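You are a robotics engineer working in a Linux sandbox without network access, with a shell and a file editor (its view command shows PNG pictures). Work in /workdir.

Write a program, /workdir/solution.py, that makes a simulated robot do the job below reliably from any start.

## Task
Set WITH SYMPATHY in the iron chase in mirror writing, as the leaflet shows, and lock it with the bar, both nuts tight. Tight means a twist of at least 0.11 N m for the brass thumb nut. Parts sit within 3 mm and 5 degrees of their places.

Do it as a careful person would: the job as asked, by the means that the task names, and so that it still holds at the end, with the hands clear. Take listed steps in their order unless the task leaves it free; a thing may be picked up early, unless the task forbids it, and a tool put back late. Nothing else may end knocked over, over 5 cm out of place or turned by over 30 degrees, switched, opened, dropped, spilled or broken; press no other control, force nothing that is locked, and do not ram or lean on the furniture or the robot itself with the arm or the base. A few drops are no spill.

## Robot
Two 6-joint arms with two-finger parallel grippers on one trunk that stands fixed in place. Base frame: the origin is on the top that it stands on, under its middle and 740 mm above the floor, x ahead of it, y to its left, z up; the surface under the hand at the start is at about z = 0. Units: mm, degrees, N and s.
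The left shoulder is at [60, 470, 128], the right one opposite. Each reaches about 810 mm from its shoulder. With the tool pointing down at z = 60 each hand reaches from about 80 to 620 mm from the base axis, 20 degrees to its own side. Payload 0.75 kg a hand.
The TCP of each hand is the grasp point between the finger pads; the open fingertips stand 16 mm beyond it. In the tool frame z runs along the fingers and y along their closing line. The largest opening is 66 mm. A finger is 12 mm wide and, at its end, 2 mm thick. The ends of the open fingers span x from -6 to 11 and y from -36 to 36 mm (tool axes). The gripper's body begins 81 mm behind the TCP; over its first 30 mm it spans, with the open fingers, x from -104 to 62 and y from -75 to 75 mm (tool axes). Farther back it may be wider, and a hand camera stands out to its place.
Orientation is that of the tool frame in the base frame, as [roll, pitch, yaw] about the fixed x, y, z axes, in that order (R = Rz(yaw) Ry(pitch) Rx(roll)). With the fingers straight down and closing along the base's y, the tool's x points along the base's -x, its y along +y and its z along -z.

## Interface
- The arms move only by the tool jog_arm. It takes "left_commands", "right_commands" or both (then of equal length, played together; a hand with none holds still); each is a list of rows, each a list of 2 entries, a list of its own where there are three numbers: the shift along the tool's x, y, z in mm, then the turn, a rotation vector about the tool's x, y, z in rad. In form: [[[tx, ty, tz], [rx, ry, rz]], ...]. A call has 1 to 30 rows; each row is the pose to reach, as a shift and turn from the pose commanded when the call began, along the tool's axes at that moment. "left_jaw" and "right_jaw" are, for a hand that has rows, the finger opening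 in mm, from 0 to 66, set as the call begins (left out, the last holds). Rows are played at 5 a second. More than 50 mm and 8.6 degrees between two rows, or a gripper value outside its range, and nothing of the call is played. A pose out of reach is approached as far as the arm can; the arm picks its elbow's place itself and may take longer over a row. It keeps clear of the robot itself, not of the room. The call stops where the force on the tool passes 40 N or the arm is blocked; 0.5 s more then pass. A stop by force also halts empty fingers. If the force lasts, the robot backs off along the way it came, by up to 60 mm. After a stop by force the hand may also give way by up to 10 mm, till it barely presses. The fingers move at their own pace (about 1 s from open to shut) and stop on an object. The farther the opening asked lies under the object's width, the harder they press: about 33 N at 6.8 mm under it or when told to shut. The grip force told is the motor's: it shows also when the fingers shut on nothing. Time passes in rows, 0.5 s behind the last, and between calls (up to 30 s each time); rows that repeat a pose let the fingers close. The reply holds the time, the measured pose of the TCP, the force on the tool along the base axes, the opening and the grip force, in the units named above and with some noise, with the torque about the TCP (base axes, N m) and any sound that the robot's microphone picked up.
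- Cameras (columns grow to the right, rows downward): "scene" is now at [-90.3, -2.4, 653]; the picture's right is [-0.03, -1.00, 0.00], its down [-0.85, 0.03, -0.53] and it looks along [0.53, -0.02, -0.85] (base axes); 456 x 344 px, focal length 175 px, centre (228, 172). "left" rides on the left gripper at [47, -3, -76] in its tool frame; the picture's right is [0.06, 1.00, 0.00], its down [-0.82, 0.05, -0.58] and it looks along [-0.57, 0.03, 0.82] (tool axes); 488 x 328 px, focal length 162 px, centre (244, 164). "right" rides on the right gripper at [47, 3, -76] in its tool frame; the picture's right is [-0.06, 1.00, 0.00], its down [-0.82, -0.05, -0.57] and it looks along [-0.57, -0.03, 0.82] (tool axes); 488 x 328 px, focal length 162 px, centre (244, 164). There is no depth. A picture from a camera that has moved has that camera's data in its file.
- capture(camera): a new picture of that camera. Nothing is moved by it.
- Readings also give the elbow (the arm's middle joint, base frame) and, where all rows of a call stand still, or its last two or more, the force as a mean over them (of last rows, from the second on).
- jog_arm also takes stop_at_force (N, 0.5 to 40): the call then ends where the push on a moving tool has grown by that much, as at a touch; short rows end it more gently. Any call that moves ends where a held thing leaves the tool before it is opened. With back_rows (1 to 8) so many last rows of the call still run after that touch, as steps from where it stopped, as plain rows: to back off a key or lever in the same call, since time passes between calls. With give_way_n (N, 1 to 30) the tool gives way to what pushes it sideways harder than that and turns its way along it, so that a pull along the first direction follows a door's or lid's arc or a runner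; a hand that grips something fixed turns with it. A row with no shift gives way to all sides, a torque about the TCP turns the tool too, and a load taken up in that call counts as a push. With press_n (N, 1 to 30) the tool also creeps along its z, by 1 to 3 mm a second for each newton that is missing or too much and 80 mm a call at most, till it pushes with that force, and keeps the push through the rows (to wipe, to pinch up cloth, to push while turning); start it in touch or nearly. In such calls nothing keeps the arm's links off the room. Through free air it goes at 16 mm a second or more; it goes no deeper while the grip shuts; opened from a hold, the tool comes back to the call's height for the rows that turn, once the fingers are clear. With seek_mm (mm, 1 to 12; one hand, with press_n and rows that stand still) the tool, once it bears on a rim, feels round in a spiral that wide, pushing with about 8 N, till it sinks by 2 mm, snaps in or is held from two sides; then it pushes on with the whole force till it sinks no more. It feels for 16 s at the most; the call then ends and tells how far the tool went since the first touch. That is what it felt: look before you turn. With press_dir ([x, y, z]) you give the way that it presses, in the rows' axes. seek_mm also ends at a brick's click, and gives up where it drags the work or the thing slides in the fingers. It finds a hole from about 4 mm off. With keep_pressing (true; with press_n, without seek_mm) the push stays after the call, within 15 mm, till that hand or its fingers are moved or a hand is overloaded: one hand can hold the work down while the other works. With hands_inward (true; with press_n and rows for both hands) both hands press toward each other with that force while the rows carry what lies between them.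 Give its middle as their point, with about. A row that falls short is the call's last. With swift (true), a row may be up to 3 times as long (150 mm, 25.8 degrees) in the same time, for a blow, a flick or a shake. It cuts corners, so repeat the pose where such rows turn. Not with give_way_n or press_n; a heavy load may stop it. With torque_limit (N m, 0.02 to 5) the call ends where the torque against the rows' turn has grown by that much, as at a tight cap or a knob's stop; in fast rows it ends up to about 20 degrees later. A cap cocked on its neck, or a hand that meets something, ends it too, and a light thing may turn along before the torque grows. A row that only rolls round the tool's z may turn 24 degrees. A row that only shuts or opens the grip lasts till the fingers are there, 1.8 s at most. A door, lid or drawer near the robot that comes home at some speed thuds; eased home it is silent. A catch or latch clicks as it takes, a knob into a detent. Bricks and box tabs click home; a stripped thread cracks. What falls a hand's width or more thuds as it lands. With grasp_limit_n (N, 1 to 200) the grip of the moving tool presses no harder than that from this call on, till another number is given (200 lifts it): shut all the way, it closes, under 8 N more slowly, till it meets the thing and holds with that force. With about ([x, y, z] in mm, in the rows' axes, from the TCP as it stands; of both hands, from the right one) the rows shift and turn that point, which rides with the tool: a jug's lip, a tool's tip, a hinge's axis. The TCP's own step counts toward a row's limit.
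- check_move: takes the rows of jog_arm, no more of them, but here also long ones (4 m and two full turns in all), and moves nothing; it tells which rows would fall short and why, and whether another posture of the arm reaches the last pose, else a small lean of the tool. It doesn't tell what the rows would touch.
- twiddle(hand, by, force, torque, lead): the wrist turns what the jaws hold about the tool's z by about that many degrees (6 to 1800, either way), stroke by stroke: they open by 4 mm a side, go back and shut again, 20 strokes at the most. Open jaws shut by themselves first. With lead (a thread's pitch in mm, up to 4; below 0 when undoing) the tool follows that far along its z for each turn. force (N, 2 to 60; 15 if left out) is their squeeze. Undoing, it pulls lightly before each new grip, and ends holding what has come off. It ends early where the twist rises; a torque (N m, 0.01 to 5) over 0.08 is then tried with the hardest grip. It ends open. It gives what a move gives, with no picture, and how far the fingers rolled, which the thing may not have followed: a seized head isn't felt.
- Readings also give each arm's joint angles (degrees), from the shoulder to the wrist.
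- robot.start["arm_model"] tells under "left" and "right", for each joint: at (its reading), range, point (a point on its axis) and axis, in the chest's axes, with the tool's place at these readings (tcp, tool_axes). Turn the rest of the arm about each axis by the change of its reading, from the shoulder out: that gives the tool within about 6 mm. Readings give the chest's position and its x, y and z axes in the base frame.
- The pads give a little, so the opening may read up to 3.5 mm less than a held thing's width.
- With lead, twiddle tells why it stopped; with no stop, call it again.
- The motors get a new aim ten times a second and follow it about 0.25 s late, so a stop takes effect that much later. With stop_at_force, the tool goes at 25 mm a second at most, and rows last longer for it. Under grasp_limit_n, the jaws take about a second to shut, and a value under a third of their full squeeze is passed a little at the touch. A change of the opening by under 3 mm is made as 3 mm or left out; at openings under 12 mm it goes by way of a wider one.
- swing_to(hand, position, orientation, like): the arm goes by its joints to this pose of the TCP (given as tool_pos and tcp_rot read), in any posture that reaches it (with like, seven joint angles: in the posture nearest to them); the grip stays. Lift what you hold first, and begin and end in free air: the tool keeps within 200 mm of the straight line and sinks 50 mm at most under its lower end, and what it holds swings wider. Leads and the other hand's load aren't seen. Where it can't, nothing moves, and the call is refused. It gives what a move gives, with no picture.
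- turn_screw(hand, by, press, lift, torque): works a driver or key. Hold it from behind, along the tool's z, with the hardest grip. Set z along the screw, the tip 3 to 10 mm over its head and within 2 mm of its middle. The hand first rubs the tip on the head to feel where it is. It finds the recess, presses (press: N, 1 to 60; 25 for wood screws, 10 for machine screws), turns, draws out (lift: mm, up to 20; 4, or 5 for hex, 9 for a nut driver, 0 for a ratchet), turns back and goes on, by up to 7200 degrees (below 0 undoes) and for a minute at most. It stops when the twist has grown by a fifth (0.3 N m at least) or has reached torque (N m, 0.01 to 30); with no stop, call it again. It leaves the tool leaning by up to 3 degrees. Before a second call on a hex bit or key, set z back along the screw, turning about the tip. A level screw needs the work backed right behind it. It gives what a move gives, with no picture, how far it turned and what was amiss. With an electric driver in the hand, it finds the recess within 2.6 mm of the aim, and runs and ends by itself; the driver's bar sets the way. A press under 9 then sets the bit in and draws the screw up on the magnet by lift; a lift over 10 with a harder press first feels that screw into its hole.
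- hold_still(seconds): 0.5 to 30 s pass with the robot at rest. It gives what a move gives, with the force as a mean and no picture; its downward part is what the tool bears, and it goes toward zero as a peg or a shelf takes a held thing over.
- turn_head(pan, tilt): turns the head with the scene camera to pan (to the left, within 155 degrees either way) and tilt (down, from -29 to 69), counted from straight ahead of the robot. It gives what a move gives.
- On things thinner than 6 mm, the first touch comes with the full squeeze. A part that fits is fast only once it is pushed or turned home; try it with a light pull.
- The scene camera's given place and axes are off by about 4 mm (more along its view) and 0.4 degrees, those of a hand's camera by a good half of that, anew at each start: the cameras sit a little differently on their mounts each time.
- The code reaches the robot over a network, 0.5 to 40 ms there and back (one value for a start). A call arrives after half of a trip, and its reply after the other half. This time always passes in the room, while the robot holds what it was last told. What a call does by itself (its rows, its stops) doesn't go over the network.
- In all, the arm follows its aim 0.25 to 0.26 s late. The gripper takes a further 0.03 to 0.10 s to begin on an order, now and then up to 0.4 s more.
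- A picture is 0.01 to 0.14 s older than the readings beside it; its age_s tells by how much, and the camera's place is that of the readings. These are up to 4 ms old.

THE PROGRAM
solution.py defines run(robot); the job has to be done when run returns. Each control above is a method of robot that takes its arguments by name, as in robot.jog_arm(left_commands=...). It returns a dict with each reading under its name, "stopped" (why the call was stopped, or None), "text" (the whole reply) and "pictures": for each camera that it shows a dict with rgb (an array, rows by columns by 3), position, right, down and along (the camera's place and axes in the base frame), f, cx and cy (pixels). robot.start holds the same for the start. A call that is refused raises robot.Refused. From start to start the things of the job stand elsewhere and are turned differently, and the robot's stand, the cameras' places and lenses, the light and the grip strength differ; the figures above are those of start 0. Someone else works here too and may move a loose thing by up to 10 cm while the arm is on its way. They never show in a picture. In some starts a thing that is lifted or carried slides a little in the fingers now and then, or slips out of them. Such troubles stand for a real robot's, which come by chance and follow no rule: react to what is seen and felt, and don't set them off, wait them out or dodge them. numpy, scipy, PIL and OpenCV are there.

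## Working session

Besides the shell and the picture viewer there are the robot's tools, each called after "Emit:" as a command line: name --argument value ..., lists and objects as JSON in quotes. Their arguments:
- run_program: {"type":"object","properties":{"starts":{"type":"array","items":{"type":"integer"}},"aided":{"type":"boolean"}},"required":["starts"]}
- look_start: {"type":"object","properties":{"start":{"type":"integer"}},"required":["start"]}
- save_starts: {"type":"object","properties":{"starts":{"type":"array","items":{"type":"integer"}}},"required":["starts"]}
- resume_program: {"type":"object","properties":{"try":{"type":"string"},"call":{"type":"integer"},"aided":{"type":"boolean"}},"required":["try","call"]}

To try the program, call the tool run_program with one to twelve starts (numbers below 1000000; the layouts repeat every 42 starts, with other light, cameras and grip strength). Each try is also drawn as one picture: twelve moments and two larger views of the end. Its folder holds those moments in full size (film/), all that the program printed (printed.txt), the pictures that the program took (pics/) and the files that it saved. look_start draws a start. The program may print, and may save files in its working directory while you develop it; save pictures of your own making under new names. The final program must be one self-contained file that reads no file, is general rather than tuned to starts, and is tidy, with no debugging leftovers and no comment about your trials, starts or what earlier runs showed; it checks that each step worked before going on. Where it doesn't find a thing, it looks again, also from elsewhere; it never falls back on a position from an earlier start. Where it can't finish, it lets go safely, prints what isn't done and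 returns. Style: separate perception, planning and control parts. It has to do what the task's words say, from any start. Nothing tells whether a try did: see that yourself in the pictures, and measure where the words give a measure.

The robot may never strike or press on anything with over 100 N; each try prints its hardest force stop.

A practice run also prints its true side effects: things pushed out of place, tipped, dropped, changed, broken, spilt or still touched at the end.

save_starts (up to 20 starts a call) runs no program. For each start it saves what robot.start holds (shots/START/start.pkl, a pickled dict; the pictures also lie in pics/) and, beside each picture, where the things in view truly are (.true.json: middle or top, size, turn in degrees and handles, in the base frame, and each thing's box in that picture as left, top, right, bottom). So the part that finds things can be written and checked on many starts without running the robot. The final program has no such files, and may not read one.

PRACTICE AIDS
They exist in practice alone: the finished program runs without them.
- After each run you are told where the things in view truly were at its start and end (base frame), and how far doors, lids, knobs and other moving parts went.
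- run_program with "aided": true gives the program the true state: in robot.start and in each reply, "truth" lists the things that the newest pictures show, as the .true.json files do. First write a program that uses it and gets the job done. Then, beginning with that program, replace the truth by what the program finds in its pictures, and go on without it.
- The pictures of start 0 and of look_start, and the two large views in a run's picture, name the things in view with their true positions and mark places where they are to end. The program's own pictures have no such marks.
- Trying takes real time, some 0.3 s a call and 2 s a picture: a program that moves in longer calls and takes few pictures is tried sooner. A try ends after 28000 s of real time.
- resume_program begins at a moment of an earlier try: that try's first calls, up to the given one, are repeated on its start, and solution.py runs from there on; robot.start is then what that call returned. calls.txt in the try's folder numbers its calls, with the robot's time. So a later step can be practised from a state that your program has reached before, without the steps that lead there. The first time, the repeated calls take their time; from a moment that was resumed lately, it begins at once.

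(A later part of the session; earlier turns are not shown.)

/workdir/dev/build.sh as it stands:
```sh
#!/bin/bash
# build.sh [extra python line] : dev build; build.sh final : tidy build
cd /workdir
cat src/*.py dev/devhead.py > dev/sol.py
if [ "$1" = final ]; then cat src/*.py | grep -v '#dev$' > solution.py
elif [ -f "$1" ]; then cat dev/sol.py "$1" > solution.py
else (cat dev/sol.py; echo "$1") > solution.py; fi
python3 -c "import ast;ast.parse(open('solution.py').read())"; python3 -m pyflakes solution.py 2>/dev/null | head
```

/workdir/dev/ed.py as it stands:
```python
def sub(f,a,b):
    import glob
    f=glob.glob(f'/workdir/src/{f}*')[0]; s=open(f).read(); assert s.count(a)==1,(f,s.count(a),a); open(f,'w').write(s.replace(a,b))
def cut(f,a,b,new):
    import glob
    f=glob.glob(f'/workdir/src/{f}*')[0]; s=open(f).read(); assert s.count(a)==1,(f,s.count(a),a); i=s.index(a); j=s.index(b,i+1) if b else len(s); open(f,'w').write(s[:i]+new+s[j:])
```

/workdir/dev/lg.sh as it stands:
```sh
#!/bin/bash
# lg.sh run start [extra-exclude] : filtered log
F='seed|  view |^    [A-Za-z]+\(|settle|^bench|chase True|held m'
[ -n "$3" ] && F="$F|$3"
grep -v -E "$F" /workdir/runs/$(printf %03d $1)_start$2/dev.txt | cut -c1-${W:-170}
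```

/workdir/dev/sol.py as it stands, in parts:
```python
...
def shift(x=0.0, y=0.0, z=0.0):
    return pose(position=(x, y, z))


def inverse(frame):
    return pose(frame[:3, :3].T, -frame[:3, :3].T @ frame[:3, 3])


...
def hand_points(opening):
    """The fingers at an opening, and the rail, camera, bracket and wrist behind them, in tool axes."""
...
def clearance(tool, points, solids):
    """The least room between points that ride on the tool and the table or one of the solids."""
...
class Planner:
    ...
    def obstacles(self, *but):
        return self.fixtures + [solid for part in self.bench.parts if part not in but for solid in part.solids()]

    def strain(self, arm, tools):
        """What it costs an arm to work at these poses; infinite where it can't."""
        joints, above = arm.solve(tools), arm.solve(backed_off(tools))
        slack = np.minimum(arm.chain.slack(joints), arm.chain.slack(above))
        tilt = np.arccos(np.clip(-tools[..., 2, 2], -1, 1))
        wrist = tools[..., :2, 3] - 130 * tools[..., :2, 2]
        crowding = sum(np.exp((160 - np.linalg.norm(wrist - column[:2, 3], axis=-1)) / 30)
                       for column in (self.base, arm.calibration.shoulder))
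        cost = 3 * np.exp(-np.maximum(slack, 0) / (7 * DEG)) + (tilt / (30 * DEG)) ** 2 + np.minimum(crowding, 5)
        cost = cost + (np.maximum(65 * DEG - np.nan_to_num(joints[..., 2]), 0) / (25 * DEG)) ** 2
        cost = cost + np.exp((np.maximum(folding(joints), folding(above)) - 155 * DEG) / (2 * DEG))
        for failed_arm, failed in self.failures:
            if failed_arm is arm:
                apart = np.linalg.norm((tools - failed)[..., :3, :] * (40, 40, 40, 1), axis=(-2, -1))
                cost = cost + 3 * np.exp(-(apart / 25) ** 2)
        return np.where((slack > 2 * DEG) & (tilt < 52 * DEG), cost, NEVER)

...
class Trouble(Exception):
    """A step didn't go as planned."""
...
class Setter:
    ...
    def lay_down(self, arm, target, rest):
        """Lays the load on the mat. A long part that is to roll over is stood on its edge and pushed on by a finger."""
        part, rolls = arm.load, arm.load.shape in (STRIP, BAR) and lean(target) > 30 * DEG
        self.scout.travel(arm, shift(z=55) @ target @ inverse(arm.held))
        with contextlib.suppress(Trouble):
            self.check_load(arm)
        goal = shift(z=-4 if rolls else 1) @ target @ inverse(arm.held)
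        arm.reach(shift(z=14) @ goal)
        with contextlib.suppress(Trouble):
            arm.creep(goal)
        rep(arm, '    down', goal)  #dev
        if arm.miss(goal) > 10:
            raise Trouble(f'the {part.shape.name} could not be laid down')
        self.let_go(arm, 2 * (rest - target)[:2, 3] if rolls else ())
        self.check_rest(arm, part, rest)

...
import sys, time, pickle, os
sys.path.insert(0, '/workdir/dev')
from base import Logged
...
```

```bash
cd /workdir; grep -n "turn \|  nut " runs/036_start181/dev.txt | tail -14 | cut -c1-150; for s in 145 168 169 170 171 175 180 181 183 184 187; do echo $s $(grep -B1 -h "^    back\|  nut " runs/036_start$s/dev.txt | grep -B1 "  nut " | grep -v '^--' | sed 's/ t [0-9].*//; s/nut 0\.\(..\)[0-9]*/nut .\1/' | tr -s ' ' | tr '\n' '|'); done; cat dev/end.py
```

```text
922:      turn 2110 tw -0.04 -0.01 t 1459.7 [ 0.1  0.8 -0.8  0.   0.   0. ] F [2.5, -4.2, 1.2] o 24.5 30.6
923:      turn 2120 tw -0.03 0.0 t 1460.7 [ 0.1  0.7 -0.8 -0.   0.1  0.1] F [0.7, -0.2, -6.1] o 24.5 30.7
924:      turn 2129 tw 0.03 0.04 t 1461.6 [ 0.3  0.7 -0.9  0.2  0.   0.4] F [0.8, 0.2, -6.2] o 24.5 30.6
925:      turn 2139 tw -0.04 0.0 t 1462.5 [ 0.5  0.6 -0.9  0.1  0.1  0.1] F [3.1, -3.4, -0.6] o 24.5 31.1
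926:      turn 2149 tw -0.03 0.02 t 1463.4 [ 0.4  0.4 -0.8  0.1  0.1  0.1] F [2.8, -3.6, -3.4] o 24.5 31.0
927:      turn 2159 tw -0.00 0.03 t 1464.3 [ 0.5  0.4 -0.8  0.2  0.2  0.3] F [2.1, -3.4, -4.7] o 24.5 31.0
928:      turn 2168 tw 0.01 0.1 t 1465.3 [ 0.6  0.2 -0.8  0.   0.1  0.4] F [2.5, -4.0, -5.3] o 24.5 31.1
929:      turn 2177 tw 0.11 0.17 t 1466.2 [ 0.7  0.2 -0.8  0.1  0.1  1.1] F [4.0, -7.3, -4.4] o 24.5 30.7
930:      turn 2180 tw 0.12 0.19 t 1467.1 [ 0.6  0.1 -0.8  0.1  0.   1.1] F [3.4, -7.6, -4.2] o 24.5 31.5
931:      turn 2183 tw 0.18 0.28 t 1468.1 [ 0.5  0.1 -0.8  0.1  0.1  1.6] F [4.2, -4.7, -4.1] o 24.5 30.4
932:      turn 2185 tw 0.22 0.26 t 1469.0 [ 0.5  0.  -0.8  0.1  0.1  1.8] F [1.4, -5.0, -5.3] o 24.5 32.2
933:      turn 2187 tw 0.22 0.3 t 1469.9 [ 0.5  0.1 -0.7  0.1  0.1  1.8] F [2.3, -3.7, -3.6] o 24.5 31.6
934:      turn 2189 tw 0.25 0.32 t 1470.8 [ 0.5  0.1 -0.7  0.1  0.1  2.1] F [1.7, -3.5, -3.6] o 24.5 31.2
936:    nut 0.6892753566489183 [-0.09 -0.03  2.45  0.   -0.    0.  ]
145 chase True 0 40 40 40 m0.86 [-41.91 0.26] 0.05| nut .85 [-0.03 -0.17 0.34 0. 0. -0. ]| chase True 1 14 25 25 m0.73 [-41.54 0.58] -0.22| nut .83 [ 0.02 0.13 0.73 -0. -0. -0. ]|
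168 chase True 1 32 41 41 m0.82 [-42.44 0.64] 0.24| nut .83 [-0.07 -0.01 -2.45 0. -0. -0. ]| chase True 1 24 30 32 m0.77 [-41.95 1.72] -0.62| nut .72 [-0.08 -0.08 2.02 0. -0. -0. ]|
169 chase True 0 35 37 38 m0.79 [-41.88 -0.51] 0.21| nut .80 [-0.21 -0.05 -2.1 0. -0. -0. ]| chase True 1 17 23 23 m0.71 [-42.05 0.07] -0.09| nut .64 [-0.07 -0.07 1.15 0. -0. 0. ]|
170 chase True 0 31 35 35 m0.82 [-41.96 -0.14] 0.01| nut .76 [ 0.05 -0.21 -0.73 0. 0. 0. ]| chase True 1 16 32 32 m0.83 [-40.71 -0.75] -0.29| nut .65 [-0.06 -0.05 1.82 0. -0. 0. ]|
171 chase True 0 33 36 37 m0.80 [-41.8 -0.19] -0.15| nut .84 [-0.03 -0.04 0.27 0. -0. -0. ]| chase True 1 15 26 26 m0.83 [-41.12 -0.07] -0.28| nut .85 [-0.1 0.05 1.85 -0. -0. -0. ]|
175 chase True 0 37 37 37 m0.91 [-42.05 -0.14] 0.00| nut .79 [-0.02 -0.1 -0.57 0. -0. 0. ]| chase True 0 32 33 33 m0.89 [-41.89 -0.27] 0.04| nut .82 [ 0.04 0.03 -0.44 -0. 0. 0. ]|
180 chase True 1 30 47 47 m0.85 [-41.94 0.71] 0.19| nut .82 [-0.2 -0.02 -1.83 0. -0. -0. ]| chase True 0 43 43 44 m0.89 [-41.96 0.24] -0.04| nut .84 [ 0.03 -0.04 -0.76 0. 0. 0. ]|
181 chase True 1 6 19 19 m0.72 [-43.11 1.53] -0.95| nut .73 [-0.01 -0.04 0.22 0. -0. -0. ]| chase True 1 2 33 33 m0.79 [-42.73 1.99] -0.87| nut .68 [-0.09 -0.03 2.45 0. -0. 0. ]|
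183 chase True 1 32 39 39 m0.87 [-42.12 0.24] -0.28| nut .77 [-0.03 -0.11 -0.22 0. -0. -0. ]| chase True 0 43 45 45 m0.87 [-42.08 0.17] -0.26| nut .80 [ 0.04 0.11 -0.49 -0. 0. 0. ]|
184 chase True 1 11 29 29 m0.83 [-41.82 0.94] -0.25| nut .80 [-0.04 -0.06 1.19 0. -0. 0. ]| chase True 1 20 36 35 m0.82 [-41.87 0.07] -0.09| nut .75 [-0.03 0.21 0.06 -0. -0. -0. ]|
187 chase True 0 36 37 37 m0.81 [-41.99 -0.14] -0.10| nut .77 [ 0. -0.07 -0.02 0. 0. 0. ]| chase True 0 23 26 26 m0.76 [-41.99 -0.1 ] -0.10| nut .78 [-0.07 -0.04 -0.08 0. -0. -0. ]|
# end.py run start... : the last large views of tries side by side
import sys,glob,cv2,numpy as np
ims=[]
for s in sys.argv[2:]:
    im=cv2.imread(f'/workdir/runs/{int(sys.argv[1]):03d}_start{s}/film.png'); ims.append(im); print(im.shape)
```

```bash
cd /workdir; python3 - <<'E'
import sys; sys.path.insert(0,'/workdir/dev')
from ed import *
sub('80','''        goal = shift(z=-4 if rolls else 1) @ target @ inverse(arm.held)
        arm.reach''','''        goal = shift(z=-4 if rolls else 1) @ target @ inverse(arm.held)
        if not self.planner.is_clear(shift(z=6) @ goal, arm.opening, part):
            raise Trouble(f'the {part.shape.name} has turned in the fingers')
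        arm.reach''')
sub('60','''    def strain(self, arm, tools):''','''    def is_clear(self, tool, opening, part):
        """Whether a hand at this pose touches nothing but the part."""
        return clearance(tool, hand_points(round(opening)), self.obstacles(part)) > 0

    def strain(self, arm, tools):''')
E
dev/build.sh; W=175 dev/lg.sh 36 175 'view|bring|held|chase|at  |shut|^    at|read|pick|down|push|home|HOME|stances|turn|back|peck|holes|over' | cut -c1-165 | grep -B7 -A7 "TROUBLE" | head -70
```

```text
mend []
move 13 H(-67.4,225.3,21.1) y31 t179 m0.72 g90 v4? left cost 7.0 open 44 tilt 31 roll 0 [-72.84 172.78  25.22]
    rest H(-68.8,175.3,22.0) y-128 t90 m0.71 g17 v1F? [ 0.15  0.29  0.   -0.    0.    0.32]
move 13 H(-68.6,175.4,22.5) y30 t0 m0.88 g48 v1F left cost 0.1 open 44 tilt 0 roll 0 direct
    rest H(-48.6,52.6,28.8) y-90 t0 m0.84 g40 v1F [-0.1  -1.09 -0.   -0.    0.   -0.11]
move 14 Y(100.8,-231.0,22.5) y-22 t0 m0.84 g194 v7F left cost 7.3 open 44 tilt 30 roll 0 direct
trouble the fingers did not get round a part
TROUBLE the fingers did not get round a part
move 14 Y(100.8,-230.8,22.5) y-23 t0 m0.84 g194 v8F left cost 9.5 open 44 tilt 30 roll 0 direct
    rest Y(-49.0,75.5,28.8) y-90 t0 m0.80 g30 v1F [ 0.42  0.62 -0.   -0.    0.   -0.36]
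move 15 strip(44.7,-289.8,17.4) y-0 t0 m0.91 g216 v7F right cost 4.1 open 28 tilt 24 roll 0 direct
    rest strip(-77.9,-1.1,23.7) y0 t0 m0.76 g23 v1F [-0.04 -0.1   0.    0.    0.    0.5 ]
    rest strip(-78.1,-0.5,23.7) y1 t0 m0.87 g32 v1F [-0.21  0.58 -0.    0.   -0.    0.12]
    prop 53 22
    rest strip(-71.3,-0.0,23.7) y-0 t0 m0.72 g23 v1F [-0.9  -0.08  0.   -0.   -0.   -0.39]
    rest strip(-73.3,0.4,26.4) y-1 t13 m0.81 g24 v1 [ -1.98   0.44   2.72  -0.73 -13.25  -0.14]
study strip(-73.3,0.4,26.4) y-1 t13 m0.81 g24 v1
   -> strip(-71.2,-0.3,23.7) y-1 t0 m0.68 g36 v4F strip(-71.3,-2.3,23.7) y-0 t1 m0.61 g31 v4F
TROUBLE no way was found to grip a part
    rest strip(-71.4,0.0,23.7) y-0 t0 m0.66 g13 v1F [-0.2   0.37  0.    0.    0.16  0.02]
    rest strip(-70.9,-0.2,23.7) y-0 t0 m0.74 g26 v1F [-0.43 -0.23  0.   -0.   -0.   -0.15]
mend []
move 16 bar(71.8,0.2,18.5) y0 t0 m0.89 g293 v7F left cost 0.3 open 36 tilt 0 roll 0 direct
    rest bar(-90.3,0.2,24.8) y0 t0 m0.88 g32 v1F [ 0.55  0.28  0.   -0.    0.    0.07]
move 17 nut(19.0,170.0,21.5) y-0 t0 m0.90 g129 v7F left cost 0.5 open 40 tilt 0 roll 0 direct
    range -165.0 165.0 [-62.21  30.65  84.44  -5.36  63.3  -97.57]
```

```bash
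cd /workdir; grep -n -B22 -A12 "trouble the bar does not" runs/036_start183/dev.txt | grep -v "settle\|chase" | cut -c1-150; grep "holes" runs/036_start169/dev.txt | cut -c1-100
```

```text
480-    over t 722.4 [-0.  -0.1  1.2 -0.3  0.2 -0.1] F [0.1, -0.5, -1.3] o 21.4 22.7
481-    peck t 724.2 [ 0.5 -0.4 -3.6 -0.4 -0.1 -0. ] F [0.3, 0.4, 0.9] o 21.4 22.0
482-    held m0.90 n52 0 [ 0.01 -0.05  0.2  -0.01 -0.18 -0.03] 21.4
484-    holes [  0.6   54.84  -4.     0.46 -55.16  -3.67]
485-    bring[ 0  2 18] t 725.9 [-0.8 -2.7  2.1 -0.7 -0.2 -0.1] F [-2.1, 1.4, -1.3] o 21.4 22.0
486-    bring[ 0.   2.  12.5] t 727.0 [-0.8 -2.2  2.4 -0.7 -0.3 -0.1] F [-0.4, -2.9, 2.4] o 21.4 21.9
487-    bring[-0.5 -3.3 12.5] t 728.1 [-0.1  1.   1.7 -0.1 -0.2  0. ] F [-3.9, 6.4, 1.8] o 21.4 22.2
488-    bring[-0.5 -2.2  6. ] t 729.5 [-0.  -0.3  8.1 -0.5 -0.6 -0.1] F [-2.7, 3.1, 10.3] o 21.4 22.5
489-    bring[ 0 -2 18] t 731.0 [-0.6 -0.2 -0.6  0.2  0.2 -0.1] F [2.0, -3.3, -1.9] o 21.4 21.9
490-    bring[ 0.  -2.  12.5] t 732.3 [-0.2 -0.6  2.3 -0.3 -0.2 -0.1] F [-1.0, 0.4, 3.3] o 21.4 21.8
491-    bring[-0.5  3.3 12.5] t 733.6 [-0.4 -4.2  2.7 -0.5 -0.2 -0.2] F [2.7, -8.1, -3.3] o 21.4 22.4
492-    bring[-0.5  2.2  6. ] t 735.2 [-0.  -2.9  8.1 -0.9 -0.2 -0.1] F [-4.8, 4.9, 12.7] o 21.4 21.9
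493-    bring[ 0  2 18] t 736.9 [-1.1 -3.4  2.1 -0.6 -0.2  0. ] F [-1.5, -0.2, -2.3] o 21.4 22.0
494-    bring[ 0.   2.  12.5] t 738.1 [-0.6 -2.9  2.7 -0.6 -0.3 -0.2] F [-0.6, -0.9, 0.3] o 21.4 21.9
495-    bring[-0.5 -3.3 12.5] t 739.2 [ 0.1  1.   2.   0.  -0.1 -0.2] F [-2.0, 6.4, 1.0] o 21.4 21.9
496-    bring[-0.5 -2.2  6. ] t 740.5 [-0.2 -0.1  7.8 -0.7 -0.5 -0.2] F [-0.6, 0.3, 6.0] o 21.4 22.0
497-    bring[ 0 -2 18] t 742.0 [-0.5  0.1  0.9  0.1 -0.  -0.1] F [1.4, -4.7, -1.1] o 21.4 21.9
498-    bring[ 0.  -2.  12.5] t 743.3 [-0.5 -0.1  1.4  0.1  0.2 -0.1] F [-0.6, 1.2, 1.3] o 21.4 22.2
499-    bring[-0.5  3.3 12.5] t 744.6 [-0.5 -4.1  2.3 -0.6 -0.1 -0.3] F [3.1, -7.6, -4.5] o 21.4 22.2
500-    bring[-0.5  2.2  6. ] t 746.2 [ 0.  -2.8  4.6 -0.9 -0.2  0.1] F [-1.7, 1.5, 1.4] o 21.4 21.7
501:trouble the bar does not go down
502-    held m0.91 n52 0 [-0.24  0.04 -0.82  0.02  1.82 -0.1 ] 21.4
503-    down t 756.1 [ 1.3 -0.3  1.5 -0.1 -0.4 -0.1] F [1.4, -0.3, 0.2] o 21.4 21.8
504-    rest bar(-21.7,224.6,18.5) y60 t0 m0.92 g38 v1F [ 1.29 -0.39  0.   -0.    0.   -0.27]
505-TROUBLE the bar does not go down
506-  view left [-32.37  39.41  88.44] True 45 [ 0.2   0.63 -0.25  0.02  0.01  0.04]
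507-  view left [-33.02   8.67  89.63] True 45 [ 0.56 -0.2  -0.19 -0.1  -0.06  0.  ]
508-  view left [-64.72 -50.06  89.66] True 45 [ 0.58 -0.92  0.06  0.03  0.33  0.04]
512-    home 0 butterfly(-4.5,-64.2,28.8) y-90 t0 m0.71 g63 v3F? l0.96 [-0.    0.05 -0.  ] [0.05 0.09 0.  ]
513-    home 1 W(-3.6,-26.9,28.0) y-89 t7 m0.70 g62 v3? l1.21 [-0.59 -0.43 -3.38] [2.26 1.57 1.83]
    holes [  1.24 -56.96   0.5    0.95  53.04  -0.23]
    holes [  0.75 -58.21   1.09   0.4   51.79   0.15]
    holes [  1.02 -58.93   0.44   0.88  51.07  -0.17]
    holes [  0.98 -56.49   0.62   0.51  53.5   -0.22]
    holes [  0.02 -58.84   1.02  -0.45  51.15  -0.21]
    holes [  1.33 -57.41   0.42   1.27  52.59  -0.22]
    holes [ -1.05 -55.01   0.11  -0.78  54.99  -0.76]
    holes [ -0.74 -58.06   0.76  -0.39  51.94  -0.34]
    holes [  0.72 -54.76  -3.61   0.46  55.24  -3.42]
    holes [  0.01 -54.55  -3.33]
    holes [ 0.49 54.36 -1.35]
    holes [ 0.41 53.63 -0.8 ]
    holes [ 0.18 52.73 -0.78]
    holes [ 0.29 54.62 -1.45]
    holes [-0.72 53.17 -0.3 ]
    holes [ 0.97 52.07 -0.27]
    holes [ 0.22 55.82 -3.55]
```

```bash
cd /workdir; awk '/^move 16/{f=1} f' runs/036_start169/dev.txt | grep -v "settle\|turn\|back\|shut" | cut -c1-140 | sed -n '1,36p'; for r in 35 36; do for d in runs/0${r}_*; do echo -n "$(grep -c holes $d/dev.txt) "; done; echo; done
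```

```text
move 16 bar(85.1,-32.6,18.5) y11 t0 m0.74 g170 v7F left cost 1.7 open 36 tilt 12 roll 0 direct
    pick 0.20661867688687457 bar(84.9,-32.5,18.5) y11 t0 m0.70 g24 v0?
    at t 934.6 [-1.   0.3  0.5  0.1 -0.   0.1] F [-1.3, 0.9, 1.3] o 35.7 0.1
    held m0.85 n62 0 [-0.15 -0.22 -0.61 -0.07 -0.12 -0.17] 21.3
    chase True 0 5 8 8 m0.59 [-42.23  -0.03] -0.00
    held m0.84 n62 0 [-0.13 -0.05 -0.36 -0.03  0.45 -0.02] 21.3
    chase True 0 18 19 19 m0.79 [-42.23  -0.03] 0.00
    over t 956.0 [ 0.4  0.1  0.1 -0.6 -0.2  0.1] F [-2.1, 2.0, -2.1] o 21.3 32.6
    peck t 957.6 [ 1.1 -1.1  0.1 -0.6 -0.2  0.1] F [-2.3, 4.9, 5.9] o 21.3 32.8
    held m0.75 n63 0 [-0.4  -0.04  0.06 -0.04 -0.31  0.01] 21.3
    chase True 0 6 9 8 m0.51 [-42.22  -0.03] -0.00
    holes [  1.24 -56.96   0.5    0.95  53.04  -0.23]
    held m0.84 n63 0 [ 0.23  0.03 -0.17 -0.    0.09 -0.  ] 21.3
    chase True 0 11 15 14 m0.64 [-42.24  -0.04] -0.00
    over t 958.6 [-0.1 -0.3 -1.5  0.1 -0.1  0.2] F [0.6, -1.1, -4.2] o 21.3 32.9
    peck t 960.7 [ 0.8 -1.5 -0.3 -0.5 -0.2  0.2] F [-0.7, 1.0, 9.4] o 21.3 32.6
    held m0.77 n63 0 [-0.29  0.01  0.01 -0.02 -0.06  0.01] 21.3
    chase True 0 5 7 11 m0.50 [-42.26  -0.04] -0.01
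    holes [  0.75 -58.21   1.09   0.4   51.79   0.15]
    held m0.79 n63 0 [-0.4  -0.01  0.07 -0.02  0.06 -0.01] 21.3
    chase True 1 9 15 15 m0.71 [-41.73  -1.  ] 0.24
    over t 961.7 [-0.  -0.4  0.1 -0.2  0.  -0.4] F [0.2, -0.2, -5.0] o 21.3 33.0
    peck t 963.8 [ 1.3 -1.7 -0.1 -0.8 -0.1 -0. ] F [0.4, 2.3, 9.4] o 21.3 33.2
    held m0.79 n65 0 [-0.1  -0.07  0.4  -0.01 -0.47 -0.04] 21.3
    chase True 0 10 12 13 m0.60 [-41.76  -0.99] 0.24
    holes [  1.02 -58.93   0.44   0.88  51.07  -0.17]
    held m0.84 n65 0 [-0.11  0.05 -0.29  0.02  0.28  0.04] 21.3
    chase True 0 12 14 14 m0.65 [-41.75  -0.99] 0.25
    over t 968.3 [-0.2  0.1  1.3 -0.2  0.1  0.1] F [0.8, -1.3, -1.7] o 21.3 32.9
    peck t 970.1 [ 0.3 -0.5 -0.2 -0.6 -0.2  0.2] F [-0.7, 2.7, 8.4] o 21.3 33.0
    held m0.80 n65 0 [ 0.07 -0.04  0.17  0.   -0.2  -0.05] 21.3
    chase True 0 9 10 10 m0.58 [-41.76  -0.99] 0.24
    holes [  0.98 -56.49   0.62   0.51  53.5   -0.22]
    held m0.87 n65 0 [-0.05  0.04 -0.15  0.03  0.16  0.05] 21.3
    chase True 1 9 16 17 m0.73 [-42.14  -0.7 ] 0.60
    over t 974.7 [ 0.1 -0.1  1.6 -0.   0.4  0.1] F [-0.1, 1.5, -1.8] o 21.3 32.9
4 3 0 6 3 3 3 3 3 4 4 4 
3 5 17 6 4 8 4 3 0 9 3 3 
```

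```bash
cd /workdir; dev/build.sh final; python3 -m pyflakes --version; wc solution.py; awk 'length>120{print FILENAME":"FNR": "length}' solution.py | wc -l; cat > dev/unused.py <<'E'
import ast,collections,re
s=open('/workdir/solution.py').read(); t=ast.parse(s)
loads=collections.Counter()
for n in ast.walk(t):
    if isinstance(n,ast.Name) and isinstance(n.ctx,ast.Load): loads[n.id]+=1
    if isinstance(n,ast.Attribute) and isinstance(n.ctx,ast.Load): loads[n.attr]+=1
for n in ast.walk(t):
    if isinstance(n,(ast.FunctionDef,ast.ClassDef)) and not loads[n.name] and not n.name.startswith('__'): print('unused def',n.name)
    if isinstance(n,ast.Attribute) and isinstance(n.ctx,ast.Store) and not loads[n.attr]: print('unused attr',n.attr,n.lineno)
    if isinstance(n,(ast.Import,ast.ImportFrom)):
        for a in n.names:
            if not loads[a.name]: print('unused import',a.name)
for n in t.body:
    if isinstance(n,ast.Assign):
        for x in ast.walk(n):
            if isinstance(x,ast.Name) and isinstance(x.ctx,ast.Store) and not loads[x.id]: print('unused const',x.id)
for f in ast.walk(t):
    if isinstance(f,ast.FunctionDef):
        L={x.id for x in ast.walk(f) if isinstance(x,ast.Name) and isinstance(x.ctx,ast.Load)}
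        for x in ast.walk(f):
            if isinstance(x,ast.Name) and isinstance(x.ctx,ast.Store) and x.id not in L and x.id!='_': print('unused local',f.name,x.id,x.lineno)
        for a in f.args.args:
            if a.arg not in L and a.arg!='self': print('unused arg',f.name,a.arg)
import builtins
defined={x.id for x in ast.walk(t) if isinstance(x,ast.Name) and isinstance(x.ctx,ast.Store)}|{x.name for x in ast.walk(t) if isinstance(x,(ast.FunctionDef,ast.ClassDef,ast.ExceptHandler))}|{x.arg for x in ast.walk(t) if isinstance(x,ast.arg)}|{a.asname or a.name for x in ast.walk(t) if isinstance(x,(ast.Import,ast.ImportFrom)) for a in x.names}|set(dir(builtins))
print('undefined',{x.id for x in ast.walk(t) if isinstance(x,ast.Name)}-defined)
for h in ast.walk(t):
    if isinstance(h,ast.ExceptHandler) and h.name and not any(isinstance(x,ast.Name) and x.id==h.name for x in ast.walk(h)): print('unused exc',h.lineno)
E
python3 dev/unused.py; awk 'length>120{print FILENAME":"FNR": "$0}' src/* | grep -v '#dev$'
```

```text
  2437  15925 130828 solution.py
36
unused import numpy
unused attr located 694
unused arg set_bar index
unused local _stroke goal 2253
undefined set()
unused exc 2320
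unused exc 2415
unused exc 1830
src/20_shapes.py:140:     edges = prism(circle(radius, 24), top - 12, top, YELLOWER, YELLOWER) + prism(circle(7, 16), -top, top - 12, ANY_TINT)
src/30_camera.py:53:         labels[ndimage.binary_fill_holes(warm) & ~warm & (red > -0.1) & (cv2.blur(np.float32(warm), (21, 21)) > 0.4)] = WOOD
src/30_camera.py:56:             outline = np.int32(self.project(apply(self.frame @ inverse(mount), (FINGER + (0, opening / 2, 0)) * (1, side, 1))))
src/30_camera.py:61:         self.labels, self.tones = labels, np.float16(np.clip(np.where(labels == STEEL, shine / 0.5, yellow / 0.42), 0, 1))
src/30_camera.py:112:     grey = np.log(cv2.remap(view.rgb.max(-1), np.float32(pixels).reshape(len(across), -1, 2), None, cv2.INTER_LINEAR) + 4.0)
src/30_camera.py:216:     SPREAD = np.r_[np.array([1.2, 0.8, 0.8, 3, 2, 2.5]) * DEG, [0.003] * 6, [8, 8, 2], np.array([0.25, 0.25, 0.4]) * DEG,
src/30_camera.py:292:         """The grid looks the same from each of its cells; the mat's outline in all sightings so far tells them apart."""
src/30_camera.py:318:             self.sightings.append((view.joints, nudged(view.frame, step), view.lens + step[6:], np.linalg.inv(measured)))
src/40_parts.py:49:     known &= (view.tones > ndimage.minimum_filter(tones, 3) - 0.35) & (view.tones < ndimage.maximum_filter(tones, 3) + 0.35)
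src/40_parts.py:150:             self.sums.append(sums * np.float32(150 * (sight @ view.frame[:3, 2]) ** 3 / (sight @ sight) / view.lens[0] ** 2))
src/40_parts.py:166:             values = cv2.remap(sums, at.reshape(len(boxes), -1, 2), None, cv2.INTER_LINEAR, borderMode=cv2.BORDER_REPLICATE)
src/40_parts.py:370:         if not same and found.gain > fit_edges(Part(part.shape, part.frame), part.views, self.around(part), (1.5,)).gain:
src/40_parts.py:397:         boxes = np.r_[place[:2], 0, 0, 0, 0, 13, 13, 12] + RANDOM.uniform(-1, 1, (400, 9)) * (7, 7, 0, 0.8, 0, 0, 7, 7, 4)
src/40_parts.py:471:                 if part and part.match > (0.45 if self.forme and within(part, self.chase) else 0.35) and self.has_room(part):
src/60_plan.py:69:         grasps += [Grasp(hold @ shift(aside, 0, -back * spare), width, cost + 2 * back + abs(roll + aside) / 5, roll * DEG)
src/60_plan.py:70:                    for back in (0, 1) for aside, roll in ((0, 0), (-4, 0), (4, 0), (0, -10), (0, 10), (0, -18), (0, 18))]
src/60_plan.py:127:         postures = np.linspace(start, end, 2 + int(np.abs(end - start)[:5].max() / (6 * DEG) + abs(end - start)[5] / (20 * DEG)))
src/60_plan.py:130:         tools[1:-1, 2, 3] += np.maximum(min(SAFE_HEIGHT + 15, max(lowest[0], lowest[-1], SAFE_HEIGHT)) - lowest[1:-1], 0)
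src/60_plan.py:182:         return grasps, {arm: cost.min(0) for arm, cost in costs.items()}, {arm: cost.argmin(0) for arm, cost in costs.items()}
src/60_plan.py:269:         gaps = {other: clearance(shift(z=50) @ part.frame, points, [(shift(z=50) @ frame, half) for frame, half in other.solids()])
src/60_plan.py:275:         """The next move toward having one of the parts at a goal: straight there, by way of the mat, or of a neighbour."""
src/60_plan.py:288:             tools.append(self.bench.chase.frame @ slot.frame @ shift(-low[:, 0].max() - STRIP_HALF[0] - ROUNDING) @ tool)
src/60_plan.py:316:             free = (np.abs(x) < 1.3 * z) & (np.abs(y) < 0.9 * z) & ((y < -0.3 * z) | (np.abs(x) < 0.22 * z + 0.25 * np.maximum(y, 0)))
src/70_arm.py:83:         some = path[np.unique(np.linspace(0, len(path) - 1, 29).round().astype(int))] + np.array([0, 0, 1.2, 0, 0, 0]) * DEG
src/70_arm.py:147:         slopes = np.array([difference(self.tool_at(self.joints + step), tool) * weights for step in np.eye(6) * 1e-4]) / 1e-4
src/80_job.py:87:                 choices = [pose(tool_down(side * (yaw + more) * DEG, tilt * DEG), (x, side * y, 135)) for more in (0, -30, 30, -60)]
src/80_job.py:135:         stations = self.planner.viewpoints(points[shown], normals[shown], 3, (80, 110), (-15, 0, 15, 30, 45), 25, part.views)
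src/80_job.py:141:             found = [self.bench.best_block(views, found[0].frame, part.shape.half), self.bench.find_block(views, part.centre)]
src/80_job.py:143:             found.append(self.bench.find_other(part.shape, views, part.centre, np.arctan2(-part.frame[0, 1], part.frame[1, 1])))
src/80_job.py:293:         tries = [fit_edges(Part(part.shape, part.frame), [view], [], (4, 2.5, 1.5), (1, 0.3, 1.2, 0.01, 0.1, 0.015), tool[:3, :3])]
src/80_job.py:295:             start = Part(part.shape, tool @ nudged(arm.held, np.array([x, 0, z, 0, pitch * (part.shape.half.max() < 30), 0])))
src/80_job.py:398:                 before, reached = reached, side * self._bring(arm, target, -back, side * y, 12, side * DIP, limit=NEVER)[1]
src/80_job.py:490:         seen = fit_edges(Part(NUT, nut.frame), [view], self.bench.around(nut), (5, 3, 2, 1.5), (0.3, 0.3, 4, 1e-4, 1e-4, 1e-4))
src/80_job.py:513:         tools = [self._hold_nut(index, start - part) for part in np.linspace(0, angle, 2 + int(abs(angle) / (15 * DEG)))[1:]]
src/80_job.py:658:         home = seen.match > 0.42 and legible > 0.3 and (self.is_packed if part.shape is STRIP else self.is_placed)(seen, index)
src/80_job.py:695:                 self.mend() if self.in_doubt and not self.strangers(index) or steps[index] % 8 == 0 else self.fill(index)
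python3.13: No module named pyflakes
```

```bash
cd /workdir; sed -n 30,96p src/10*; sed -n 40,195p src/20*
```

```text
def ry(a):
    c, s = np.cos(a), np.sin(a)
    return np.array([[c, 0, s], [0, 1, 0], [-s, 0, c]])


def rz(a):
    c, s = np.cos(a), np.sin(a)
    return np.array([[c, -s, 0], [s, c, 0], [0, 0, 1]])


def turn(vector):
    return cv2.Rodrigues(np.array(vector, float))[0]


def turn_vector(rotation):
    return Rotation.from_matrix(rotation).as_rotvec()


def pose(rotation=None, position=(0, 0, 0)):
    result = np.eye(4)
    if rotation is not None:
        result[:3, :3] = rotation
    result[:3, 3] = position
    return result


def shift(x=0.0, y=0.0, z=0.0):
    return pose(position=(x, y, z))


def inverse(frame):
    return pose(frame[:3, :3].T, -frame[:3, :3].T @ frame[:3, 3])


def apply(frame, points):
    return np.asarray(points) @ frame[:3, :3].T + frame[:3, 3]


def nudged(frame, step):
    """The frame shifted by step[:3] and turned about its own origin by step[3:6], in outer axes."""
    return pose(turn(step[3:6]) @ frame[:3, :3], frame[:3, 3] + step[:3])


def difference(frame, other):
    """The step that nudges other into frame."""
    return np.r_[frame[:3, 3] - other[:3, 3], turn_vector(frame[:3, :3] @ other[:3, :3].T)]


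def heading(frame):
    return np.arctan2(frame[1, 0], frame[0, 0])


def lean(frame):
    return np.arccos(np.clip(frame[2, 2], -1, 1))


def unit(vectors):
    return vectors / np.maximum(np.linalg.norm(vectors, axis=-1, keepdims=True), 1e-9)


def lattice(*axes):
    return np.stack(np.meshgrid(*axes, indexing='ij'), -1).reshape(-1, len(axes))


def tool_down(yaw, tilt=0.0):
    """Tool axes with the fingers down and the camera looking along yaw; tilt leans the tips that way."""
    return rz(yaw) @ ry(np.pi - tilt)


def rectangle(x, y):
    return np.array([[x, y], [x, -y], [-x, -y], [-x, y]])


def circle(radius, sides, centre=(0, 0)):
    angles = np.arange(sides) * 2 * np.pi / sides
    return np.c_[np.sin(angles), np.cos(angles)] * radius / np.cos(np.pi / sides) ** 0.5 + centre


def edge(start, end, first, second, outward, tint, least=0.02):
    """Samples of an edge that shows where both normals face the eye, with more of the tint on its inner side."""
    length = np.linalg.norm(end - start)
    count = int(np.ceil(length / (2.5 + length / 40))) if length > 1 else 0
    places = (np.arange(count)[:, None] + 0.5) / max(count, 1)
    places = 0.5 + (places - 0.5) * max(1 - 1.5 / (length + 1e-9), 0)
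    rest = np.r_[(end - start) / max(count, 1), first, second, outward, tint, least]
    return np.c_[start + (end - start) * places, np.tile(rest, (count, 1))]


def sides_of(polygon):
    corners = np.c_[polygon, np.zeros(len(polygon))]
    ends = np.roll(corners, -1, axis=0)
    normals = unit(np.cross(UP, ends - corners))
    return zip(corners, ends, normals, np.roll(normals, 1, axis=0))


def prism(polygon, low, high, tint, crease=ANY_TINT):
    """The outline and the creases of an upright prism."""
    edges = []
    for start, end, side, before in sides_of(polygon):
        meetings = [(start + high * UP, end + high * UP, UP, side), (start + low * UP, end + low * UP, -UP, side),
                    (start + low * UP, start + high * UP, before, side)]
        for a, b, first, second in meetings:
            edges += [edge(a, b, first, -second, second, tint, 0), edge(a, b, -first, second, first, tint, 0)]
            if first @ second < 0.5:
                edges.append(edge(a, b, first, second, second, crease, 0.15))
    return edges


def relief(polygon, low, high, tint, up=UP):
    """The outline of a figure that stands out of a face, or lies in it."""
    return [edge(start + height * UP, end + height * UP, up, sign * side, side, tint, 0)
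            for start, end, side, _ in sides_of(polygon) for height, sign in ((low, 1), (high, -1))]


class Shape:
    """A part's size, colour class, tone within that class (0 is dark), edges and solid boxes (centre and half size)."""

    def __init__(self, name, half, colour, tone, edges, boxes=None):
        self.name, self.half, self.colour, self.tone = name, np.array(half, float), colour, tone
        self.boxes = np.array([(np.zeros(3), half)] if boxes is None else boxes, float)
        self.corners = lattice(*[(-1, 1)] * 3) * self.half
        self.edges = np.vstack(edges)


def block_shape(name):
    half = np.array([BLOCK_WIDTHS[name], BLOCK_DEPTH, BLOCK_HEIGHT]) / 2
    shoulder = half[2] - GLYPH_HEIGHT
    outlines = [np.array(text.split(), float).reshape(-1, 2) for text in GLYPHS[name]]
    outlines = [np.vstack([line, line[::-1] * (-1, 1)]) if line[:, 0].min() > 0 else line for line in outlines]
    edges = prism(rectangle(*half[:2]), -half[2], shoulder, YELLOWER)
    edges += [part for line in outlines for part in relief(line, shoulder, half[2], -YELLOWER)]
    shape = Shape(name, half, WOOD, 0.95, edges, [(-GLYPH_HEIGHT / 2 * UP, half - GLYPH_HEIGHT / 2 * UP)])
    canvas = np.zeros((32 * 8, 48 * 8), np.float32)
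    cv2.fillPoly(canvas, [np.round((line + (24, 16)) * 8 - 0.5).astype(np.int32) for line in outlines], 1)
    shape.ink = cv2.resize(cv2.GaussianBlur(canvas, (0, 0), 10), (48, 32), interpolation=cv2.INTER_AREA).T.ravel()
    return shape


def chase_shape():
    x, y, z = CHASE_HALF
    rim = np.array([[x, y], [x, -y], [-x, -y], [-x, -CHASE_SIDE], [CHASE_BACK, -CHASE_SIDE],
                    [CHASE_BACK, CHASE_SIDE], [-x, CHASE_SIDE], [-x, y]])
    edges = []
    for index, (start, end, side, _) in enumerate(sides_of(rim)):
        outer = index not in (3, 4, 5)
        edges += [edge(start + z * UP, end + z * UP, UP, -side, side, REDDER if outer else ANY_TINT),
                  edge(start + z * UP, end + z * UP, UP, side, side, ANY_TINT, 0.15)]
        foot = -z * UP if outer else CHASE_FLOOR * UP
        edges.append(edge(start + foot, end + foot, UP, side, side, ANY_TINT, 0.15))
    lip = np.array([[-x, -CHASE_SIDE, CHASE_FLOOR], [-x, CHASE_SIDE, CHASE_FLOOR]])
    edges.append(edge(*lip, UP, UP, np.array([-1, 0, 0]), ANY_TINT))
    wall = (y - CHASE_SIDE) / 2
    boxes = [((0, 0, (CHASE_FLOOR - z) / 2), (x, y, (CHASE_FLOOR + z) / 2)), ((x - wall, 0, 0), (wall, y, z))]
    for sign in (-1, 1):
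        boxes += [((0, sign * (y - wall), 0), (x, wall, z)), ((STUD_X, sign * STUD_Y, STUD_TOP - 12), (3, 3, 12))]
    return Shape('chase', CHASE_HALF, STEEL, 0, edges, boxes)


def bar_shape():
    edges = prism(rectangle(*BAR_HALF[:2]), -BAR_HALF[2], BAR_HALF[2], ANY_TINT)
    for sign, face in itertools.product((-1, 1), (-1, 1)):
        edges += relief(circle(3.3, 10, (0, sign * STUD_Y)), face * BAR_HALF[2], face * BAR_HALF[2], DARKER, face * UP)
    return Shape('bar', BAR_HALF, STEEL, 1, edges)


def nut_shape():
    radius, _, top = NUT_HALF
    edges = prism(circle(radius, 24), top - 12, top, YELLOWER, YELLOWER) + prism(circle(7, 16), -top, top - 12, ANY_TINT)
    for face in (-1, 1):
        edges += relief(circle(3, 10), face * top, face * top, DARKER, face * UP)
    head = [((0, 0, top - 6), (x * radius, y * radius, 6)) for x, y in ((1, 0.4), (0.75, 0.75), (0.4, 1))]
    return Shape('nut', NUT_HALF, BRASS, 1, edges, head + [((0, 0, 0), (5, 5, top))])


BLOCKS = {name: block_shape(name) for name in BLOCK_WIDTHS}
STRIP = Shape('strip', STRIP_HALF, WOOD, 0.38, prism(rectangle(*STRIP_HALF[:2]), -STRIP_HALF[2], STRIP_HALF[2], REDDER))
CHASE, BAR, NUT = chase_shape(), bar_shape(), nut_shape()

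# A finger's outline as the hand camera sees it, in tool axes; y counts from the half opening.
TIP = np.array([3.8, 0.0, 16.1])
FINGER = np.array([[-17.1, 4.5, -28.9], [-1.25, 0.1, 16.1], [8.85, 0.1, 16.1], [8.85, 2.1, 15], [14.5, 14.55, -13],
                   [29, 16, -47.5], [29, 90, -47.5], [-9, 90, -90], [-40, 10, -90]])


def fingers_shape(opening):
    edges = []
    for side in (-1, 1):
        outline = (FINGER + (0, opening / 2, 0)) * (1, side, 1)
        for index, outward in ((0, (0, -side, 0)), (1, (0, -side, 0)), (3, (1, 0, 1))):
            edges.append(edge(*outline[index:index + 2], -UP, -UP, np.array(outward), DARKER))
    return Shape('fingers', np.zeros(3), HIDDEN, 0, edges)


class Part:
    """A thing of the job and its pose."""

    def __init__(self, shape, frame):
        self.shape, self.frame = shape, frame
        self.match = self.gain = self.support = 0.0
        self.views, self.information = [], None
        self.flat = self.set = self.sure = False
        self.studies = 0

    @property
    def centre(self):
        return self.frame[:3, 3]

    @property
    def corners(self):
        return apply(self.frame, self.shape.corners)

    def solids(self):
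        return [(self.frame @ shift(*centre), half) for centre, half in self.shape.boxes]


def box_points(low, high, spacing, radius):
    """Points on a box's surface, each with the room that it needs."""
    points = lattice(*[np.linspace(a, b, int(np.ceil((b - a) / spacing)) + 1) for a, b in zip(low, high)])
    points = points[(np.isclose(points, low) | np.isclose(points, high)).any(1)]
    return np.c_[points, np.full(len(points), radius)]


@functools.lru_cache
```

```bash
cd /workdir; sed -n 153,340p src/30*
```

```text
    def search(self, angle, depth):
        """Turns and lifts the camera, within these bounds, till the marks fall on a regular grid."""
        frame = self.view.frame
        rays, axis, _, weight = self._marks()
        rays = unit(rays) @ frame[:3, :3].T
        used = np.nonzero((weight > 0) & (rays[:, 2] < -0.45))[0][:600]
        rays, axis, weight = rays[used].astype(np.float32), axis[used], weight[used].astype(np.float32)
        height = frame[2, 3] - MAT_TOP
        count = int(np.ceil(angle / (np.clip(200 / height, 0.8, 1.4) * DEG)))
        turns = lattice(*[np.linspace(-angle, angle, 2 * count + 1)] * 3)
        turns = Rotation.from_rotvec(turns[np.linalg.norm(turns, axis=1) <= 1.2 * angle]).as_matrix()
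        turned = rays @ turns.astype(np.float32).transpose(0, 2, 1)
        slope = np.where(axis == 0, turned[..., 0], turned[..., 1]) / -turned[..., 2]
        families = np.c_[weight * (axis == 0), weight * (axis == 1)]
        lifts = np.linspace(-depth, depth, 2 * int(np.ceil(depth / 4)) + 1)
        scores = []
        for lift in lifts:
            phase = slope * np.float32((height + lift) * 2 * np.pi / GRID_PITCH)
            scores.append(np.hypot(np.cos(phase) @ families, np.sin(phase) @ families).sum(1))
        i, j = np.unravel_index(np.argmax(scores), (len(lifts), len(turns)))
        self.view.frame = pose(turns[j] @ frame[:3, :3], frame[:3, 3] + lifts[i] * UP)

    def snap(self):
        """Slides the camera the shortest way that lays the marks on the grid's lines."""
        _, axis, place, weight = self._marks()
        wave = -weight * np.exp(2j * np.pi * place / GRID_PITCH)
        slide = [-np.angle(wave[axis == k].sum()) * GRID_PITCH / (2 * np.pi) for k in (0, 1)]
        self.view.frame = shift(*slide) @ self.view.frame

    def refine(self, expected, covariance):
        """Fits the pose. Returns the number of marks that fit and their information on pose and lens."""
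        view, prior = self.view, np.linalg.inv(covariance)
        for width in (2.5, 1.5, 1.0, 0.7, 0.5, 0.5):
            rays, axis, place, weight = self._marks()
            rotation, origin, each = view.frame[:3, :3], view.frame[:3, 3], np.arange(len(axis))
            normal = np.zeros_like(rays)
            normal[each, axis] = origin[2] - MAT_TOP
            normal[:, 2] = (np.floor(place / GRID_PITCH) + 0.5) * GRID_PITCH - origin[axis]
            local, outer = normal @ rotation, rays @ rotation.T
            scale = view.lens[0] / np.hypot(local[:, 0], local[:, 1])
            error = scale * (local * rays).sum(1)
            slopes = np.zeros((len(axis), 9))
            slopes[each, axis] = -outer[:, 2]
            slopes[:, 2] = outer[each, axis]
            slopes[:, 3:6] = np.cross(outer, normal)
            slopes[:, 6:] = -np.c_[(local[:, :2] * rays[:, :2]).sum(1), local[:, :2]] / view.lens[0]
            slopes *= scale[:, None]
            trust = weight / (1 + (error / width) ** 2) ** 2 / 0.6 ** 2
            information = slopes.T @ (slopes * trust[:, None])
            pull = prior @ difference(expected, view.frame) - slopes[:, :6].T @ (trust * error)
            view.frame = nudged(view.frame, np.linalg.solve(information[:6, :6] + prior, pull))
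        fitting = (weight > 0) & (np.abs(error) < 0.7)
        share = weight[fitting].sum() / max(weight.sum(), 1e-9)
        count = min((fitting & (axis == 0)).sum(), (fitting & (axis == 1)).sum()) if share > 0.5 else 0
        lens_pull = -slopes[:, 6:].T @ (trust * error)
        return count, information, lens_pull


class Calibration:
    """Learns from hand pictures where an arm's tool and camera truly are for given joint readings."""

    OFFSETS, GAINS, BASE, MOUNT, LENS = slice(0, 6), slice(6, 12), slice(12, 18), slice(18, 24), slice(24, 27)
    SPREAD = np.r_[np.array([1.2, 0.8, 0.8, 3, 2, 2.5]) * DEG, [0.003] * 6, [8, 8, 2], np.array([0.25, 0.25, 0.4]) * DEG,
                   [2.5] * 3, [0.25 * DEG] * 3, [1.2, 0.7, 0.7]]
    SCATTER = np.diag(np.r_[[0.4] * 3, [0.12 * DEG] * 3] ** 2)
    CELLS = lattice(*[np.arange(-2, 3) * GRID_PITCH] * 2)

    def __init__(self, chain, base, mount, lens, posture):
        self.chain, self.posture = chain, posture
        self.given_base, self.given_mount, self.given_lens = base @ shift(*chain.shoulder), mount, np.array(lens)
        self.values = np.zeros(len(self.SPREAD))
        self.covariance = np.diag(self.SPREAD ** 2)
        self.sightings, self.finger_sightings, self.casts = [], [], []
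        self.cell, self.cell_misfits = np.zeros(2), (self.CELLS ** 2).sum(1) / 60
        self._unpack()

    def _unpack(self):
        self.shoulder = nudged(self.given_base, self.values[self.BASE])
        self.base = self.shoulder @ shift(*-self.chain.shoulder)
        self.mount = nudged(self.given_mount, self.values[self.MOUNT])
        self.lens = self.given_lens + self.values[self.LENS]

    def _true_joints(self, joints):
        return joints + self.values[self.OFFSETS] + self.values[self.GAINS] * (joints - self.posture)

    def tool(self, joints):
        return self.base @ self.chain.forward(self._true_joints(joints))

    def joints(self, tool):
        """The readings at which the tool truly has this pose."""
        true, gains = self.chain.solve(inverse(self.base) @ tool), self.values[self.GAINS]
        return (true - self.values[self.OFFSETS] + gains * self.posture) / (1 + gains)

    def _camera(self, joints):
        """The camera's pose, and how it and the lens change with each of the values."""
        tool, axes, pivots = self.chain.links(self._true_joints(joints))
        tool, axes, pivots = self.base @ tool, axes @ self.base[:3, :3].T, apply(self.base, pivots)
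        camera = tool @ self.mount
        slopes = np.zeros((9, len(self.values)))
        slopes[:6, self.OFFSETS] = np.c_[np.cross(axes, camera[:3, 3] - pivots), axes].T
        slopes[:6, self.GAINS] = slopes[:6, self.OFFSETS] * (joints - self.posture)
        slopes[:6, self.BASE] = np.eye(6)
        slopes[:3, 15:18] = np.cross(np.eye(3), camera[:3, 3] - self.shoulder[:3, 3]).T
        slopes[:6, self.MOUNT] = np.kron(np.eye(2), tool[:3, :3])
        slopes[6:, self.LENS] = np.eye(3)
        return camera, slopes

    def _solve(self):
        information = np.diag(self.SPREAD ** -2)
        pull = -information @ self.values
        for joints, frame, lens, weight in self.sightings:
            camera, slopes = self._camera(joints)
            error = np.r_[difference(frame, camera), lens - self.lens]
            weighted = slopes.T @ weight / (1 + error @ weight @ error / 40)
            information, pull = information + weighted @ slopes, pull + weighted @ error
        for fingers, weight in self.finger_sightings:
            seen = self.mount @ fingers
            slopes = np.zeros((6, len(self.values)))
            slopes[:, self.MOUNT] = np.eye(6)
            slopes[:3, 21:24] = np.cross(np.eye(3), seen[:3, 3] - self.mount[:3, 3]).T
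            information = information + slopes.T @ weight @ slopes
            pull = pull + slopes.T @ weight @ difference(np.eye(4), seen)
        self.covariance = np.linalg.inv(information)
        self.values = self.values + self.covariance @ pull
        self._unpack()

    def _find_fingers(self, view, opening):
        """Learns how the camera sits on the hand from the outline of the empty fingers."""
        inside = View(view.rgb, self.mount, self.lens)
        inside.labels, inside.balance = np.full(view.rgb.shape[:2], PLAIN), np.ones(3)
        reaches = (2.5, 1.5) if self.finger_sightings else (14, 10, 6, 4, 2.5, 1.5)
        fingers = fit_edges(Part(fingers_shape(opening), np.eye(4)), [inside], [], reaches, [4] * 3 + [0.4 * DEG] * 3)
        if fingers.match > 0.6:
            scatter = 0.3 * np.linalg.pinv(fingers.information) + np.diag([0.3] * 3 + [0.8 * DEG] * 3) ** 2
            self.finger_sightings.append((inverse(self.mount) @ fingers.frame, np.linalg.inv(scatter)))
            self._solve()

    def _choose_cell(self, view):
        """The grid looks the same from each of its cells; the mat's outline in all sightings so far tells them apart."""
        self.cell_misfits += mat_misfit(view, np.c_[self.cell - self.CELLS, np.zeros(len(self.CELLS))], 4)
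        slide = self.CELLS[self.cell_misfits.argmin()] - self.cell
        self.cell += slide
        self.values[self.BASE][:2] += slide
        self._unpack()
        self.sightings = [(joints, shift(*slide) @ frame, *rest) for joints, frame, *rest in self.sightings]
        view.frame = shift(*slide) @ view.frame

    def _place(self, view, covariance, learn):
        spread, expected = np.sqrt(np.diag(covariance)), view.frame
        grid = GridFit(view)
        if len(grid.pixels) < 100:
            return False
        if spread[3:].max() > 0.3 * DEG:
            grid.search(min(3.5 * spread[3:].max(), 8 * DEG), min(3.5 * spread[2], 24))
        grid.snap()
        count, information, lens_pull = grid.refine(expected, 4 * covariance)
        error = difference(view.frame, expected)
        if count < 40 or error @ np.linalg.solve(covariance, error) > 70:
            view.frame = expected
            return False
        if learn and count >= 100 and len(self.sightings) < 45:
            measured = np.linalg.inv(information + np.diag([1e-3] * 6 + [0.02] * 3))
            step = measured[:, 6:] @ lens_pull
            measured[:6, :6] += self.SCATTER
            self.sightings.append((view.joints, nudged(view.frame, step), view.lens + step[6:], np.linalg.inv(measured)))
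            if len(self.sightings) < 12:
                self._choose_cell(view)
            for _ in range(6 if len(self.sightings) < 6 else 1):
                self._solve()
        return True

    def locate(self, picture, opening, learn=True):
        """Makes a labelled view of a hand picture, placed by the mat's grid where enough of that is seen."""
        view = View(picture['rgb'], None, self.lens)
        view.calibration, view.picture, view.opening = self, picture, opening
        if learn and opening > 45 and len(self.finger_sightings) < 12:
            self._find_fingers(view, opening)
        view.joints = self.chain.solve(reported_pose(picture) @ inverse(self.given_mount))
        view.frame, slopes = self._camera(view.joints)
        view.located = self._place(view, (slopes @ self.covariance @ slopes.T)[:6, :6] + 2 * self.SCATTER, learn)
        self.casts += [cast for cast in [view.colour_cast()] if cast is not None]
        view.classify(np.median(self.casts or [np.ones(3)], axis=0), self.mount, opening)
        return view
```

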